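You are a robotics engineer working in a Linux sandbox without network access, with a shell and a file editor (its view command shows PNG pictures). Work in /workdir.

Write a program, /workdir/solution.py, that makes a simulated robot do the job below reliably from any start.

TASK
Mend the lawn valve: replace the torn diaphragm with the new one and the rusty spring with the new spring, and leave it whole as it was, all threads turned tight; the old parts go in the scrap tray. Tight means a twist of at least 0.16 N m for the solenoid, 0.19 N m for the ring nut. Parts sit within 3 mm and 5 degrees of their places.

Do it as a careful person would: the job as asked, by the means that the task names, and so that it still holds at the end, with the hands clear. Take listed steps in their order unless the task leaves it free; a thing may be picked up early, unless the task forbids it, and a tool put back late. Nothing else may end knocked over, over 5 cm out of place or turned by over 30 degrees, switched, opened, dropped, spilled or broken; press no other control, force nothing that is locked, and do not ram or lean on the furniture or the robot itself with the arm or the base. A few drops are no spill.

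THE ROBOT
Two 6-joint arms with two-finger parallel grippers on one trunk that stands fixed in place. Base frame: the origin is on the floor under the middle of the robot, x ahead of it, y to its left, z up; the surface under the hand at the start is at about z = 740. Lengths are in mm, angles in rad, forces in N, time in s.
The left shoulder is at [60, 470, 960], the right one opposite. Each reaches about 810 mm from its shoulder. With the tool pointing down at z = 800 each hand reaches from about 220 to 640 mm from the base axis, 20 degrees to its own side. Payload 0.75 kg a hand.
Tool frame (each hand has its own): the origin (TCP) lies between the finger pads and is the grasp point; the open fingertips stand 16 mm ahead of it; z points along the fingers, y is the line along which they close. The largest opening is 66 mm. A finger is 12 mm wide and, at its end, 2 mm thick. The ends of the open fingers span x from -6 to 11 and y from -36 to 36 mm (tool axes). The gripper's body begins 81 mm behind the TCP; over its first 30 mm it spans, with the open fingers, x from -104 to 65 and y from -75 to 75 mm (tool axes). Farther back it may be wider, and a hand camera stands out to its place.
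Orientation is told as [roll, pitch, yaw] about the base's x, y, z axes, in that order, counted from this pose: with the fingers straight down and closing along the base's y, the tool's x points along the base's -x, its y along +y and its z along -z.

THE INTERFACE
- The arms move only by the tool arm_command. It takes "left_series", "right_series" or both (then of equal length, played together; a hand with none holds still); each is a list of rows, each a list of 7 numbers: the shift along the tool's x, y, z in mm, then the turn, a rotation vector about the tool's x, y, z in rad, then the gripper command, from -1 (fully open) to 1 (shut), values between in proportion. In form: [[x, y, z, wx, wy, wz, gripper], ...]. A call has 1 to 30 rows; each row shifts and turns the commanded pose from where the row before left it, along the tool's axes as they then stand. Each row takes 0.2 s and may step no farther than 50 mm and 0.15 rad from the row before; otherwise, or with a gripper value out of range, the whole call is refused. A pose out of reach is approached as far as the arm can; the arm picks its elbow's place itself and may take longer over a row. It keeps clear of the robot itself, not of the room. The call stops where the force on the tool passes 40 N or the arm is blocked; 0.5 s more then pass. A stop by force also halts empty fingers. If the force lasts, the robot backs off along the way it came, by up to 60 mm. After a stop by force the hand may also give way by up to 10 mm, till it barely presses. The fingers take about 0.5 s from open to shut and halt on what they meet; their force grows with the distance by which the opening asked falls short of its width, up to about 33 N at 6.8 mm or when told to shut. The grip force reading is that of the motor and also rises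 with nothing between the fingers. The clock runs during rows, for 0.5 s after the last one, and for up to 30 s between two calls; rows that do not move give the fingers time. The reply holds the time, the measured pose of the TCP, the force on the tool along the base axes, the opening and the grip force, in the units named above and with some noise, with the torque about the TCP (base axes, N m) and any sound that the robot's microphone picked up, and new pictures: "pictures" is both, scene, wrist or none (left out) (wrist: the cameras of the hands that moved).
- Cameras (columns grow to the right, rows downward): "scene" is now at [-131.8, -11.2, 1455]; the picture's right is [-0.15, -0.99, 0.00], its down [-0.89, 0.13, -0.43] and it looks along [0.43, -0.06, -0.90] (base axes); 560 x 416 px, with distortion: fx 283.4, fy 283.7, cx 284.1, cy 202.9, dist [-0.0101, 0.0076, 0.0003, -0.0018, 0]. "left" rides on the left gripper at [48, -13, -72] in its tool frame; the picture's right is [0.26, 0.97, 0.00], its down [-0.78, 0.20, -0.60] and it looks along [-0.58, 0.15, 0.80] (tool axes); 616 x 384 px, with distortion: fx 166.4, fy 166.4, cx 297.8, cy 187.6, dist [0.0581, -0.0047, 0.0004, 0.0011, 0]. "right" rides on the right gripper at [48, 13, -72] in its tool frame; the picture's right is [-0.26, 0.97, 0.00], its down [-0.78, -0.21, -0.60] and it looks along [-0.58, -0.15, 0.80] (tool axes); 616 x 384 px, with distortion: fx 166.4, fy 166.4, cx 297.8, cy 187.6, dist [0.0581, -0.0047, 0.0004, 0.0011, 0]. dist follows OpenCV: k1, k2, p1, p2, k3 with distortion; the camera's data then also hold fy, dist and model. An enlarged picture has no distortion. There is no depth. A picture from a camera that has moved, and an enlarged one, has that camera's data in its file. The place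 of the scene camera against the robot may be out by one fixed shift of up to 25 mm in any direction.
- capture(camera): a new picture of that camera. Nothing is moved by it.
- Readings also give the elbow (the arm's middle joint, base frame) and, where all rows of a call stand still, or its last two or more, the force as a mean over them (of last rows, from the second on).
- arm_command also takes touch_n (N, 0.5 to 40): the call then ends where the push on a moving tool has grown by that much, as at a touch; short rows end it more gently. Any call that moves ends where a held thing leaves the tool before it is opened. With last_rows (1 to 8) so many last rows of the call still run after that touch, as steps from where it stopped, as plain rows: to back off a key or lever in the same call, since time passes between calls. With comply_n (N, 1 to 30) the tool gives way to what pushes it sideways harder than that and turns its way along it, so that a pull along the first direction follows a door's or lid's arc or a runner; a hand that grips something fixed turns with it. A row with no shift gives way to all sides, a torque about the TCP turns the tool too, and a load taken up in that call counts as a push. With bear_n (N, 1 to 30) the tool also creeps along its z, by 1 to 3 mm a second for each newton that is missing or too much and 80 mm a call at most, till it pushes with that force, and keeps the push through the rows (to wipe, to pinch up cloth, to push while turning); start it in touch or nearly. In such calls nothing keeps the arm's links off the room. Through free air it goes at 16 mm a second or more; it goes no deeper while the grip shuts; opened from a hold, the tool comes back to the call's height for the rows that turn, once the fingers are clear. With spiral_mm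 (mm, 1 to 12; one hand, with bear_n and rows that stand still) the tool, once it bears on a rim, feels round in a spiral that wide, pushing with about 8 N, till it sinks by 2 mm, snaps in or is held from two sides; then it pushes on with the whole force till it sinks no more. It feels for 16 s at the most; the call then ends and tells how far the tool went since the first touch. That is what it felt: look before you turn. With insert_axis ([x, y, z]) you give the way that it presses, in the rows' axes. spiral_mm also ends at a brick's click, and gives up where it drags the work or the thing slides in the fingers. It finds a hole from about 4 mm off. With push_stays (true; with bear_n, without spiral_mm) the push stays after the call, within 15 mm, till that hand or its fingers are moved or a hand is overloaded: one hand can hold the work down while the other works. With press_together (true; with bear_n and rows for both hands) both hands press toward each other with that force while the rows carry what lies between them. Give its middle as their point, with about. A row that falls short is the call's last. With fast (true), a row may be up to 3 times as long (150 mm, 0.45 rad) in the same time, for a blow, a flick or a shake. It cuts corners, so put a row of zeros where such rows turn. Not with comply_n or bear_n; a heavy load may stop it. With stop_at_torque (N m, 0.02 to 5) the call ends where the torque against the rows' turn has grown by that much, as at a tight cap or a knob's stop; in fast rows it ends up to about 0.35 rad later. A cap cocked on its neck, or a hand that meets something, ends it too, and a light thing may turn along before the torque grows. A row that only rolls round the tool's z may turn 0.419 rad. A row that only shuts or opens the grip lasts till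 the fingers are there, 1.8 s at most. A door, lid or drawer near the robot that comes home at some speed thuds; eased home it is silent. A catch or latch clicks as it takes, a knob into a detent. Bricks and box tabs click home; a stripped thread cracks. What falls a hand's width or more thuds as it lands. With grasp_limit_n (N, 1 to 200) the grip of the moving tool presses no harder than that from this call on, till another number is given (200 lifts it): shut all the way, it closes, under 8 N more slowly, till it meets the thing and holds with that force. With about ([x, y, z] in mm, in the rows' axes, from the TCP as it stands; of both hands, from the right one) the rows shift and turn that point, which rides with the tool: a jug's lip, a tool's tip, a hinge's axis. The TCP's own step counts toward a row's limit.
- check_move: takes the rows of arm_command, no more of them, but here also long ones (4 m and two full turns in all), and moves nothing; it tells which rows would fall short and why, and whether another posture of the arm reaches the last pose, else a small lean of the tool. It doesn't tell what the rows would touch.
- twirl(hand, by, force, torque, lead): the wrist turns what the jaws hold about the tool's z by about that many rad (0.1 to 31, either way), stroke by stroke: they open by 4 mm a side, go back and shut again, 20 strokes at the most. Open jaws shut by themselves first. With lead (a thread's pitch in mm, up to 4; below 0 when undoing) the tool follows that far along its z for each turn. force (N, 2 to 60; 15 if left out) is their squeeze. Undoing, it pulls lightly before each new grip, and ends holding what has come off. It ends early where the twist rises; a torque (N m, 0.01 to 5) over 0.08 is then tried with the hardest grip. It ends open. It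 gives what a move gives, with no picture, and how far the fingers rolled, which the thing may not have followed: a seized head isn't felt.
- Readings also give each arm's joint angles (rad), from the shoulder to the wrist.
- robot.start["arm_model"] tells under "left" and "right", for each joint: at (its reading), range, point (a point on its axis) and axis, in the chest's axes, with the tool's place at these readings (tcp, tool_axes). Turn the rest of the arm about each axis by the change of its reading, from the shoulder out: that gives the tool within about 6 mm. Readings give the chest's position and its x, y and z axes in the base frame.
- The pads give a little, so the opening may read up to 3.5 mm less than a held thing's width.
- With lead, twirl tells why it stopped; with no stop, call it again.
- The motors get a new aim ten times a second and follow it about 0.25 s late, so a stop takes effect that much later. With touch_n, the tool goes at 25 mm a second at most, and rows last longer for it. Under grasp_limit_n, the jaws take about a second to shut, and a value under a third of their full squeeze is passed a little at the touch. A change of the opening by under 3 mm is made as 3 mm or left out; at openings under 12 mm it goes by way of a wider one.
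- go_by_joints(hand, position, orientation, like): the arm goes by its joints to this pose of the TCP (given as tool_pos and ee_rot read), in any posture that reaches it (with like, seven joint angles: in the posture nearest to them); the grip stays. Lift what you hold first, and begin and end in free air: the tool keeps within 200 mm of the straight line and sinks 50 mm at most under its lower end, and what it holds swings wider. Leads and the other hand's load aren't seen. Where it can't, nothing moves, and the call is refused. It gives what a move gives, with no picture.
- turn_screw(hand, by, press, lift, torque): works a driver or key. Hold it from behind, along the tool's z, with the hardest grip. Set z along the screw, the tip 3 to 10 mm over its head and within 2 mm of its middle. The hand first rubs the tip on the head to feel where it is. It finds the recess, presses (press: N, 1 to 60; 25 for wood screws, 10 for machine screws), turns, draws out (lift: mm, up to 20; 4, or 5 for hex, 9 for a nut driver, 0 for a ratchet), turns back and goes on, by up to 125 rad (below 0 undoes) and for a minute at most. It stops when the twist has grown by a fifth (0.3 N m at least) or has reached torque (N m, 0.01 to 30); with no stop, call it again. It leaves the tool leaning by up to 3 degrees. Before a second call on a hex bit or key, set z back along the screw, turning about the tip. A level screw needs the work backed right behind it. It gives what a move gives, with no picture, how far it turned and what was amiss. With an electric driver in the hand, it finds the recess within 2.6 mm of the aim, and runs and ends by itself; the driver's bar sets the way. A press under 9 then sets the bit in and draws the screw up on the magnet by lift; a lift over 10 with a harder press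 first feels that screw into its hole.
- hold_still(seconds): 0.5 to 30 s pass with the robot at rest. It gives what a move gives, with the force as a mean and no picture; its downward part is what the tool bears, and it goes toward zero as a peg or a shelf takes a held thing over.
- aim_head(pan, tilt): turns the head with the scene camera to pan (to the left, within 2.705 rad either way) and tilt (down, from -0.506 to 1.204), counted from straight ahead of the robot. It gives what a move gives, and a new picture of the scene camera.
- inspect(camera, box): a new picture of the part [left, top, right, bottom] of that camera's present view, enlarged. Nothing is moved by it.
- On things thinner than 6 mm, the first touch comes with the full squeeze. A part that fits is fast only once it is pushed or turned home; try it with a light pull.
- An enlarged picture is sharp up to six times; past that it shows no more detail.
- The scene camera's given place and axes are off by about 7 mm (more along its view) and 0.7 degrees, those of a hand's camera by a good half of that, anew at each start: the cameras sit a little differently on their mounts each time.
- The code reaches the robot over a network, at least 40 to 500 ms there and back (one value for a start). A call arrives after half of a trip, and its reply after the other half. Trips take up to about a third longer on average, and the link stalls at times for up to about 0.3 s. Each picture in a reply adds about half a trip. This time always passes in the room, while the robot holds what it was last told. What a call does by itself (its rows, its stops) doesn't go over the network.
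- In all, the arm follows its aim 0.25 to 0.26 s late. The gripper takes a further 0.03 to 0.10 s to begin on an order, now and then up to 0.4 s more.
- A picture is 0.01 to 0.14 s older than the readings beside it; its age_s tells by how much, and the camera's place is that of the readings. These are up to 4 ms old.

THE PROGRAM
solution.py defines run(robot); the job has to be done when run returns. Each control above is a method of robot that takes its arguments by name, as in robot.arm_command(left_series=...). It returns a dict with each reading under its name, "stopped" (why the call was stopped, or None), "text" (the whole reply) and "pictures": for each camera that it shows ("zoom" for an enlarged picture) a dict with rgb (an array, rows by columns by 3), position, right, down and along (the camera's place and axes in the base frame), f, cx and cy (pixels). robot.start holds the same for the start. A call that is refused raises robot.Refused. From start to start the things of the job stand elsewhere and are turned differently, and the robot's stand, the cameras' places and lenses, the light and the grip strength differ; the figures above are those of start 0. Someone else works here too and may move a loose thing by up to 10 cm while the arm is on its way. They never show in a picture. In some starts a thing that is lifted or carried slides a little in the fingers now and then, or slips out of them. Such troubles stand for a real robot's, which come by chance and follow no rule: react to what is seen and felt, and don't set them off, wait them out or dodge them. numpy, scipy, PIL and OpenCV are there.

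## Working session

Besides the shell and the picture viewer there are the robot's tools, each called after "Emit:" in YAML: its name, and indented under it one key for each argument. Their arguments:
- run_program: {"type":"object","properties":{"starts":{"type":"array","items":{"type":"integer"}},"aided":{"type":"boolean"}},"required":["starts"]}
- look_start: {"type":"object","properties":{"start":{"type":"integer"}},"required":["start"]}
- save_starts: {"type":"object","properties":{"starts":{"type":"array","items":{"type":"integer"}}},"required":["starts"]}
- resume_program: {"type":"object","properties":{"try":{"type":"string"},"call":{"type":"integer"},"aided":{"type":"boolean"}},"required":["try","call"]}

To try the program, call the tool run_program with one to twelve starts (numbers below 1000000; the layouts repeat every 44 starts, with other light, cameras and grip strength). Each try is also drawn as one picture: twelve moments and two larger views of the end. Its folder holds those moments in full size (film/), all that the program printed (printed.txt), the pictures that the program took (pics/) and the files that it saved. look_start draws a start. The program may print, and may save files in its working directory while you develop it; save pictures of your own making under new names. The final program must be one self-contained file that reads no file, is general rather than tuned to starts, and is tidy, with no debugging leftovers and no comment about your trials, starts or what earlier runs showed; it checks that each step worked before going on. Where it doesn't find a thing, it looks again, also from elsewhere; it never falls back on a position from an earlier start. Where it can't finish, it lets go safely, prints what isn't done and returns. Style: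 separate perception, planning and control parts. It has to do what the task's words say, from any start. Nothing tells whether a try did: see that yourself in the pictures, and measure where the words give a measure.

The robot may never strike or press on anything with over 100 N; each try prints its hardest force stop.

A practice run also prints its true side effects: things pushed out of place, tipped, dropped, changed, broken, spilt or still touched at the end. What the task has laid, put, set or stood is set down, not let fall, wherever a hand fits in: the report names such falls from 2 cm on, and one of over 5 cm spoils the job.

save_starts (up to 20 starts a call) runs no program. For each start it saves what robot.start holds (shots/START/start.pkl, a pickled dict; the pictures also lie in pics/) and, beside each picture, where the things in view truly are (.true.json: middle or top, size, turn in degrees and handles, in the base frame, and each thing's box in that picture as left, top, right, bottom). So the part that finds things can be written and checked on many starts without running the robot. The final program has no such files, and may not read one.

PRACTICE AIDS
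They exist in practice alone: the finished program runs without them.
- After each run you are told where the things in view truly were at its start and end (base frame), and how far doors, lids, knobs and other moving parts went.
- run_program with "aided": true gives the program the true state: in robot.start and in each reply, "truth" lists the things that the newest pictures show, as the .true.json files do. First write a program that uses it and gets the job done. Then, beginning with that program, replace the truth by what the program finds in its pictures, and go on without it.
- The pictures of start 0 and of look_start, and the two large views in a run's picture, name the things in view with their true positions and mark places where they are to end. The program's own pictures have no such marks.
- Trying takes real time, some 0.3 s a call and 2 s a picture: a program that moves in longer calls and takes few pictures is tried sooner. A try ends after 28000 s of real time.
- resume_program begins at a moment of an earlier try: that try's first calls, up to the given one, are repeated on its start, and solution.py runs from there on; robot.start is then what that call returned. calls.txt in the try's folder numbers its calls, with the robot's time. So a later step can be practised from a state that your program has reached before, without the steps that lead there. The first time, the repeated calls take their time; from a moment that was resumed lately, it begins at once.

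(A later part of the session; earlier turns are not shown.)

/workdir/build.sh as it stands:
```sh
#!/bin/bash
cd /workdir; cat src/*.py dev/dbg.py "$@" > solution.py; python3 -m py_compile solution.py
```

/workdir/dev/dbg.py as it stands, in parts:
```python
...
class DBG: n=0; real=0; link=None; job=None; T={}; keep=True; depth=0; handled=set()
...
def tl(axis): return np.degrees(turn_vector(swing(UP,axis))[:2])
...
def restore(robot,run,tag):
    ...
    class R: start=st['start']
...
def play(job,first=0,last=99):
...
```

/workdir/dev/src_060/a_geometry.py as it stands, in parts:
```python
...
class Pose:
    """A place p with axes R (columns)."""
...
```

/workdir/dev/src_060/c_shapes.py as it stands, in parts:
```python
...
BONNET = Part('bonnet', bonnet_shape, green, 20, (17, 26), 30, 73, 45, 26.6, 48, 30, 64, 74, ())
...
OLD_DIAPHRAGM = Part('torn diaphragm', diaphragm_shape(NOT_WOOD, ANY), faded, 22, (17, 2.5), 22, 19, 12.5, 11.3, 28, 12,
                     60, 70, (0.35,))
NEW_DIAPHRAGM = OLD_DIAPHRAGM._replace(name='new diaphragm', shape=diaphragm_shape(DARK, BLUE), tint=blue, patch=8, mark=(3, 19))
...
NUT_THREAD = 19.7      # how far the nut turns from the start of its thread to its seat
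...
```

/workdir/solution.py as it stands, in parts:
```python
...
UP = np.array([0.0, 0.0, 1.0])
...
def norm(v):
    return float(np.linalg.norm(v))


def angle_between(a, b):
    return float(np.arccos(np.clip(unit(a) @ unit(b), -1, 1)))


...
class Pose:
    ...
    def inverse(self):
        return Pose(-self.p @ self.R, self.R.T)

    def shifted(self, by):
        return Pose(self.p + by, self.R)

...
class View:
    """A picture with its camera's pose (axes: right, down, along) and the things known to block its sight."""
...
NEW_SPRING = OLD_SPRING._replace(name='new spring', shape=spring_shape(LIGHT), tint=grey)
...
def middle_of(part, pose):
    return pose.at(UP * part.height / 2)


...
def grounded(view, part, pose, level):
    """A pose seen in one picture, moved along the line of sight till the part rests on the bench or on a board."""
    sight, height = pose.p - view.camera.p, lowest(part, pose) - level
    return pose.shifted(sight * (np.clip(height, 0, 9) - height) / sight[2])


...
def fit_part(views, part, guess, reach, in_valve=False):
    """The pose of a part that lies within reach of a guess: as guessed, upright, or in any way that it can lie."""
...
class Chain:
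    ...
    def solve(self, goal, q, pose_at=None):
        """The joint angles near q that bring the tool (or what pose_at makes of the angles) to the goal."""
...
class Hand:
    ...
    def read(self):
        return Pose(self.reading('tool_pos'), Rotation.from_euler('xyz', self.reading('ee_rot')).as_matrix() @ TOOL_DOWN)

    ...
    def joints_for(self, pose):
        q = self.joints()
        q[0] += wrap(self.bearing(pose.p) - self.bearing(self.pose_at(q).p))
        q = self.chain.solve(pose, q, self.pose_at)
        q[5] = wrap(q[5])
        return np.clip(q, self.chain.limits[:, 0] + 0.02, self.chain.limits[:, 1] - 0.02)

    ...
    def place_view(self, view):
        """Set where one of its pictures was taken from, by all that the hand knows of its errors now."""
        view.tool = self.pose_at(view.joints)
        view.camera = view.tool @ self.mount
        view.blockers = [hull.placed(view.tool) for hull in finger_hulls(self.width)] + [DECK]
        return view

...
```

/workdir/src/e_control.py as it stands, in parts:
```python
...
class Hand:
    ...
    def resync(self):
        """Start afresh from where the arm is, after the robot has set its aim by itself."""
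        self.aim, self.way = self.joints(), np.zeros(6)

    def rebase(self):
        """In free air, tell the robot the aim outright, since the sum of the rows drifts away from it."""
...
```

```bash
cd /workdir; ls runs | tail -4; ls runs/062* 2>/dev/null | head -20; tail -5 runs/062*/log.txt 2>/dev/null | cut -c1-200; cat runs/062*/printed.txt 2>/dev/null | tail; df -h /workdir | tail -1; du -sh runs; cat runs/061_start426/pics/468_zoom.json
```

```text
061_start433
061_start434
061_start435
062_start426
log.txt
nudges.pkl
pics
printed.txt
solution.py
stash_1.pkl
stash_2.pkl
stash_3.pkl
stash_4.pkl
stash_5.pkl
z_0037_new_diaphragm0.jpg
z_0037_new_diaphragm0.pkl
z_0042_new_spring0.jpg
z_0042_new_spring0.pkl
z_0129_held_bonnet0.jpg
z_0129_held_bonnet0.pkl
z_0129_places.png
z_0133_held_bonnet0.jpg
z_0133_held_bonnet0.pkl
z_0164_held_rusty_spring0.jpg
[ 291  351]  fit_held torn diaphragm pinch [-0.1 -0.  12.8] d [-0.5 -0.1  0.5] lean -0.5 was 2.2 share 1.00 83 w 11.6 T[362, -254, 785] y-3.0 t2
[ 299  358]  lowered short 0.4 in 7 calls, off [1.4 0.3]
[ 299  358]   right [ 363.8 -255.2  767.3] tilt [ 0.1 -1.4] w 11.6 9.5 F [ 0.6 -0.8  7.7] M [-0.14, 0.13, 0.01] lag [ 6 -1 -2 -2 -5 -8] q6 -0.11
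[ 301  361] > find_tray
[ 301  361]  > lookouts 
/dev/vda        252G   15G   67G  18% /
13G	runs
{"position": [459.7, 534.2, 854.0], "right": [0.7006, 0.2297, -0.6755], "down": [0.5462, -0.7819, 0.3006], "along": [-0.4592, -0.5795, -0.6732], "f": 564.9, "cx": 295.7, "cy": 370.0, "age_s": 0.033}
```

```bash
cd /workdir; grep -v plug runs/062_start426/log.txt | grep -E "fit_part|places|sighted" | cut -c1-170; cat > dev/r4.py <<'EOF'
def run(robot):
    job=restore(robot,'062_start426',5); b=job.bench; DBG.job=job
    b.inside=[NEW_DIAPHRAGM]; b.places.pop(NEW_DIAPHRAGM,None); b.places[OLD_DIAPHRAGM]=Pose([361,-250,744.]); b.undone=NUT_THREAD
    b.places[BONNET]=Pose([304,167,b.places[BONNET].p[2]])
    job.out=[job.hands[0]]; job.hands[0].opening=NEW_DIAPHRAGM.opening
    for h in job.hands: h.resync()
    job.hands[0].rebase()
    play(job,7,7)
EOF
./build.sh dev/r4.py
```

```text
[  37   44] fit_part new diaphragm 1 [498.3 349.8 747.7] d [ 2.3  1.8 -2.2] tilt [ 7.2 17.4] share 1.00 124 T[496, 350, 756] y95.0 t20
[  42   47] fit_part new spring 1 [354.7 390.  748.7] d [-1.3  2.  -3.2] tilt [ 15.2 101.4] share 0.69 64 T[357, 394, 750] y71.0 t90
[  50   58] sighted [487.5 121.6 740.6] twist [-0.3  1.3] mount [ 44.  -11.8 -75.2] [0.1 0.2 0.2] dist 551
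[ 129  164] places bonnet [[304, 168], [564, 256], [348, 52], [608, 340]]
[ 164  202] places rusty spring [[364, 4]]
[ 193  238]  fit_part rusty spring 2 [362.8   1.9 758.1] d [-1.1 -1.2  6. ] tilt [-0.4  0.6] share 0.82 128 T[364, 3, 751] y29.0 t0
[ 199  246]  fit_part rusty spring 2 [362.8   1.6 757.7] d [ 0.  -0.3 -0.4] tilt [-0.3  0.6] share 0.84 128 T[364, 3, 751] y29.0 t0
[ 236  284] fit_part rusty spring 1 [ 381.1 -318.1  744.5] d [ -3.   -2.6 -11.6] tilt [ 0.2 -0.1] share 0.78 64 T[383, -314, 755] y5.0 t0
[ 251  302] places torn diaphragm [[364, 4]]
[ 277  334]  fit_part torn diaphragm 2 [363.5   5.1 754.6] d [-0.8  1.6  4.5] tilt [-0.7  0.1] share 0.65 259 T[364, 7, 750] y28.0 t0
```

Emit:
resume_program:
  try: "061_start426"
  call: 381
  aided: true

```text
start 426: the program ran to its end; ended at 542 s after 95 calls; force stops 0; side effects: none; picture: runs/063_start426/film.png
truly, at the start (base frame, mm): lawn valve body middle [488.0, 124.0, 775.0], turned -32.0 degrees; new diaphragm middle [496.0, 350.0, 756.0], turned 95.0 degrees; new spring middle [357.0, 394.0, 750.0], turned 71.0 degrees; valve bonnet middle [488.0, 124.0, 823.0], turned -32.0 degrees; solenoid middle [488.0, 124.0, 856.0], turned -32.0 degrees; ring nut middle [488.0, 124.0, 810.0], turned -32.0 degrees; scrap top [383.0, -281.0, 744.0], turned -77.0 degrees; diffuser middle [310.0, -100.0, 752.0], turned -79.0 degrees; scrap tray middle [383.0, -281.0, 754.0], turned -77.0 degrees; diffuser middle [510.0, -420.0, 752.0], turned -4.0 degrees
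truly, at the end (base frame, mm): lawn valve body middle [488.0, 124.0, 775.0], turned -32.0 degrees; new diaphragm middle [488.0, 124.0, 810.0], turned -2.0 degrees; new spring middle [488.0, 125.0, 816.0], turned -167.0 degrees; valve bonnet middle [304.0, 167.0, 759.0], turned 44.0 degrees; solenoid middle [304.0, 167.0, 792.0], turned 44.0 degrees; ring nut middle [304.0, 168.0, 750.0], turned -140.0 degrees; torn diaphragm middle [361.0, -250.0, 754.0], turned 6.0 degrees; rusty spring middle [381.0, -312.0, 755.0], turned -3.0 degrees; scrap top [382.0, -276.0, 744.0], turned -78.0 degrees; leaflet middle [752.0, 43.0, 873.0], turned -89.0 degrees; diffuser middle [310.0, -100.0, 752.0], turned -79.0 degrees; diffuser middle [510.0, -420.0, 752.0], turned -4.0 degrees; scrap tray middle [382.0, -276.0, 754.0], turned -78.0 degrees; valve spares board middle [454.0, 434.0, 744.0], turned -111.0 degrees; carbon mini cartridge middle [630.0, -460.0, 783.0], turned 10.0 degrees
```

```bash
cd /workdir; grep -v plug runs/063_start426/log.txt | cut -c1-185
```

```text
[ 237  439] #### step 7 put in the new spring
[ 237  439] > pick new spring left
[ 238  439]  grasp left (array([358.2, 387.3, 762.2]), 'tilt', array([ 1.9, 12.4]), 'roll 0.1') cost 3.99 1 checks
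[ 243  448]  MOVED new spring [357.0, 394.0, 750.0] [369.0, 467.0, 750.0] last seen at 242
[ 244  448]  MOVED new spring [369.0, 467.0, 750.0] [375.0, 484.0, 751.0] last seen at 243
[ 246  450]  fit_part new spring 2 [379.7 386.5 747.6] d [27.3 -1.6 -4.6] tilt [-30.7 -86.8] share 0.38 105 T[378, 489, 750] y-87.0 t90
[ 246  450] > lookouts 
[ 252  455] fit_part new spring 1 [376.2 490.5 743. ] d [ 2.2  4.5 -9.1] tilt [-6.7 92.7] share 0.83 64 T[378, 489, 750] y-87.0 t90
[ 252  455] > pick new spring left
[ 253  455]  grasp left (array([384.6, 488.7, 757.6]), 'tilt', array([-3. , 41.3]), 'roll 0.0') cost 3.93 1 checks
[ 260  465]  fit_part new spring 2 [378.4 489.4 747.7] d [ 4.1  1.4 -3.1] tilt [ 16.1 -87.3] share 0.67 128 T[378, 489, 750] y-87.0 t90
[ 265  471]  gripped left [387.8 491.6 755.3] tilt [-7.1 39.3] w 19.4 22.3 F [-4.9  0.1  1.3] M [0.07, -0.12, -0.05] lag [ -2 -16  -7   3   0  -2] q6 0.06
[ 268  474]  fit_held new spring pinch [-0.1  0.6 12. ] d [-1.4  0.6  0.9] lean -53.2 was -51.3 share 0.83 52 w 19.4 T[378, 490, 925] y-80.0 t89
[ 268  474] places new spring [[400, 32], [536, 236], [596, 320], [304, 596]]
[ 268  474] > set_down left  
[ 272  480]  fit_held new spring pinch [ 0.2  0.1 11.8] d [ 0.2 -0.5 -0.2] lean -52.9 was -53.2 share 0.56 52 w 19.4 T[403, 35, 790] y-93.0 t177
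[ 282  489]  lowered short 5.4 in 9 calls, off [ 1.6 -3.2]
[ 282  489]   left [391.9  29.1 757.1] tilt [ -0. -54.] w 19.4 22.6 F [1.  1.1 2.3] M [0.01, 0.04, -0.08] lag [-6 -8 -4  3  0  0] q6 2.22
[ 284  492] > pick new spring left
[ 285  492]  grasp left (array([403. ,  27.4, 764.6]), 'tilt', array([0., 0.]), 'roll 0.1') cost 0.01 1 checks
[ 291  503]  fit_part new spring 2 [404.9  29.  751.4] d [ 3.3  0.1 -0.7] tilt [-0.4 -0.9] share 0.71 128 T[406, 32, 752] y-93.0 t177
[ 306  516]  settle took 9
[ 307  518]  gripped left [405.7  28.9 763.4] tilt [-0.1 -0.5] w 19.2 22.6 F [ 1.3 -1.2 -0.8] M [0.02, -0.04, -0.09] lag [ -1 -26  -7  -2  -1   0] q6 0.11
[ 310  522]  fit_held new spring pinch [ 1.8 -0.3 11. ] d [ 1.1 -0.3  0.5] lean 1.5 was 0.5 share 0.85 53 w 19.2 T[403, 35, 918] y-93.0 t180
[ 310  522] > insert new spring
[ 312  526]  plate [487.5 121.8 740.6] d [0.5 0.2] yaw 149.5 share 0.98 98 T[488, 124, 775] y-32.0 t0
[ 313  526]  fit_held new spring pinch [ 1.8  0.  11. ] d [ 0.   0.3 -0.1] lean 1.4 was 1.5 share 0.47 55 w 19.2 T[489, 124, 933] y-167.0 t178
[ 315  528]  plate [487.1 121.5 740.6] d [-0.4 -0.3] yaw 149.6 share 1.00 59 T[488, 124, 775] y-32.0 t0
[ 324  536]  lowered short 0.2 in 8 calls, off [0.2 0.3]
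[ 324  536]   left [486.9 119.7 827.8] tilt [2.  0.7] w 19.2 22.6 F [-2.3  1.6  4.9] M [0.1, 0.06, 0.03] lag [ 3 -6 -2 -2 -6 -4] q6 -1.41
[ 326  538] > find_in_valve new spring
[ 328  540]  plate [487.3 121.9 740.6] d [0.2 0.4] yaw 149.6 share 1.00 64 T[488, 124, 775] y-32.0 t0
[ 331  542]  seated new spring miss [ 0.4 -0.1 -1.3] t3 share 0.74 128 look True T[488, 125, 816] y-167.0 t180 T[488, 124, 775] y-32.0 t0
[ 331  542] === stash 8 at call 331
[ 331  542] steps done
```

```bash
cd /workdir && cat > dev/o426.py <<'EOF'
import sys, json, pickle, numpy as np, os
from PIL import Image
src=''.join(open('/workdir/src/'+f).read() for f in sorted(os.listdir('/workdir/src')) if f.endswith('.py'))
exec(src+open('/workdir/dev/dbg.py').read())
say=lambda *a: None; DBG.keep=False
st=pickle.load(open('/workdir/runs/062_start426/stash_5.pkl','rb'))
class Rb: start=st['start']
job=restore(Rb,'062_start426',5); b=job.bench; hand=job.hands[0]
b.inside=[NEW_DIAPHRAGM]; b.places.pop(NEW_DIAPHRAGM,None)
def load(n,kind='zoom',run='061_start426'):
    p=json.load(open(f'/workdir/runs/{run}/pics/{n:03d}_{kind}.json')); p['rgb']=np.array(Image.open(f'/workdir/runs/{run}/pics/{n:03d}_{kind}.png').convert('RGB')); return p
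def view(n):
    # the zoom's axes are those of the camera
    p=load(n); v=View(p,gains=hand.gains)
    tool=(v.camera@hand.nominal_mount.inverse()).shifted(hand.camera_bias)
    v.joints=hand.chain.solve(tool,hand.joints_for(tool))
    job.link.readings=dict(job.link.readings,left_gripper_width=NEW_SPRING.opening)
    return hand.place_view(v)
P=NEW_SPRING
def desc(pose): a=pose.axis; return 'mid %s az %.0f el %.0f'%(middle_of(P,pose),np.degrees(np.arctan2(a[1],a[0]))%180,np.degrees(np.arcsin(a[2]*(1 if a[1]>0 else -1))))
if __name__=='__main__':
    def first(n):
        v=view(n); c=v.camera; d=c.R@np.array([*((v.size/2-v.matrix[:2,2])/v.matrix[0,0]),1]); g=Pose(c.p+d*(751-c.p[2])/d[2]-UP*11)
        f=fit_part([v],P,g,18); pose=grounded(v,P,f.pose,b.level); print(n,desc(pose),'share %.2f'%f.share); return pose
    for n0,pairs in ((438,[(445,447)]),(461,[(468,470),(474,476),(480,482),(487,489),(493,495),(499,501),(505,507)])):
        pose=first(n0)
        for a,c in pairs:
            vs=[view(a),view(c)]; f=fit_part(vs,P,pose,26)
            axis=f.pose.axis*np.sign(f.pose.axis@pose.axis)
            print(a,desc(f.pose),'share %.2f'%f.share,'shift %.1f angle %.2f'%(norm(middle_of(P,f.pose)-middle_of(P,pose)),angle_between(axis,pose.axis)),'tool',vs[1].tool.p,'tilt',tl(-vs[1].tool.axis))
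            pose=f.pose
EOF
python3 dev/o426.py; sed -n 497,577p solution.py | grep -nE "SPRING|spring|tilts" | head -20
```

```text
438 mid [374.3 487.8 751. ] az 6 el -4 share 0.78
445 mid [377.8 489.1 746.4] az 8 el -10 share 0.68 shift 5.9 angle 0.10 tool [413.9 491.2 787. ] tilt [-4.4 42.5]
461 mid [377.3 486.3 759.1] az 179 el 8 share 0.69
468 mid [378.7 488.9 748. ] az 4 el -2 share 0.70 shift 11.5 angle 0.12 tool [416.  484.8 791.9] tilt [-0.2 45.4]
474 mid [377.8 488.9 746.5] az 7 el -9 share 0.66 shift 1.8 angle 0.13 tool [416.5 491.3 787. ] tilt [-2.7 40. ]
480 mid [378.6 488.8 749.7] az 7 el 0 share 0.56 shift 3.3 angle 0.16 tool [389.3 490.4 799.5] tilt [-1.1  8.3]
487 mid [377.4 488.8 746.1] az 5 el -8 share 0.66 shift 3.7 angle 0.15 tool [410.2 492.5 784.3] tilt [-4.8 38.5]
493 mid [378.6 488.5 749.7] az 7 el -1 share 0.59 shift 3.8 angle 0.13 tool [389.  491.  799.8] tilt [-0.6  7.5]
499 mid [377.9 488.9 746.9] az 8 el -9 share 0.64 shift 3.0 angle 0.14 tool [411.8 490.6 783.5] tilt [-5.3 39.4]
505 mid [378.7 488.6 749.7] az 7 el -1 share 0.60 shift 2.9 angle 0.13 tool [390.4 490.6 801.1] tilt [-1.2  8. ]
58:# seat, entry: its foot's height in the valve, and where it first meets the valve; tilts: how else than upright it can lie.
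59:Part = namedtuple('Part', 'name shape tint patch mark radius height pinch width opening force seat entry tilts')
63:OLD_SPRING = Part('rusty spring', spring_shape(ANY), rust, 10, (8.5, 21), 9.6, 23, 13, 18.9, 36, 24, 64, 79, (np.pi / 2,))
64:NEW_SPRING = OLD_SPRING._replace(name='new spring', shape=spring_shape(LIGHT), tint=grey)
68:SPRINGS = (OLD_SPRING, NEW_SPRING)
70:SPARES = (NEW_DIAPHRAGM, NEW_SPRING)
71:SCRAP = (OLD_DIAPHRAGM, OLD_SPRING)
```

```bash
cd /workdir && ls && wc -l src/*.py && diff -r src dev/src_060 && echo same
```

```text
__pycache__
build.sh
dev
mont.py
pics
runs
shots
solution.py
src
start0
tools_list.py
truthlib.py
view
  118 src/a_geometry.py
  285 src/b_fit.py
  173 src/c_shapes.py
  219 src/d_find.py
  416 src/e_control.py
  221 src/f_plan.py
  667 src/g_job.py
 2099 total
same
```

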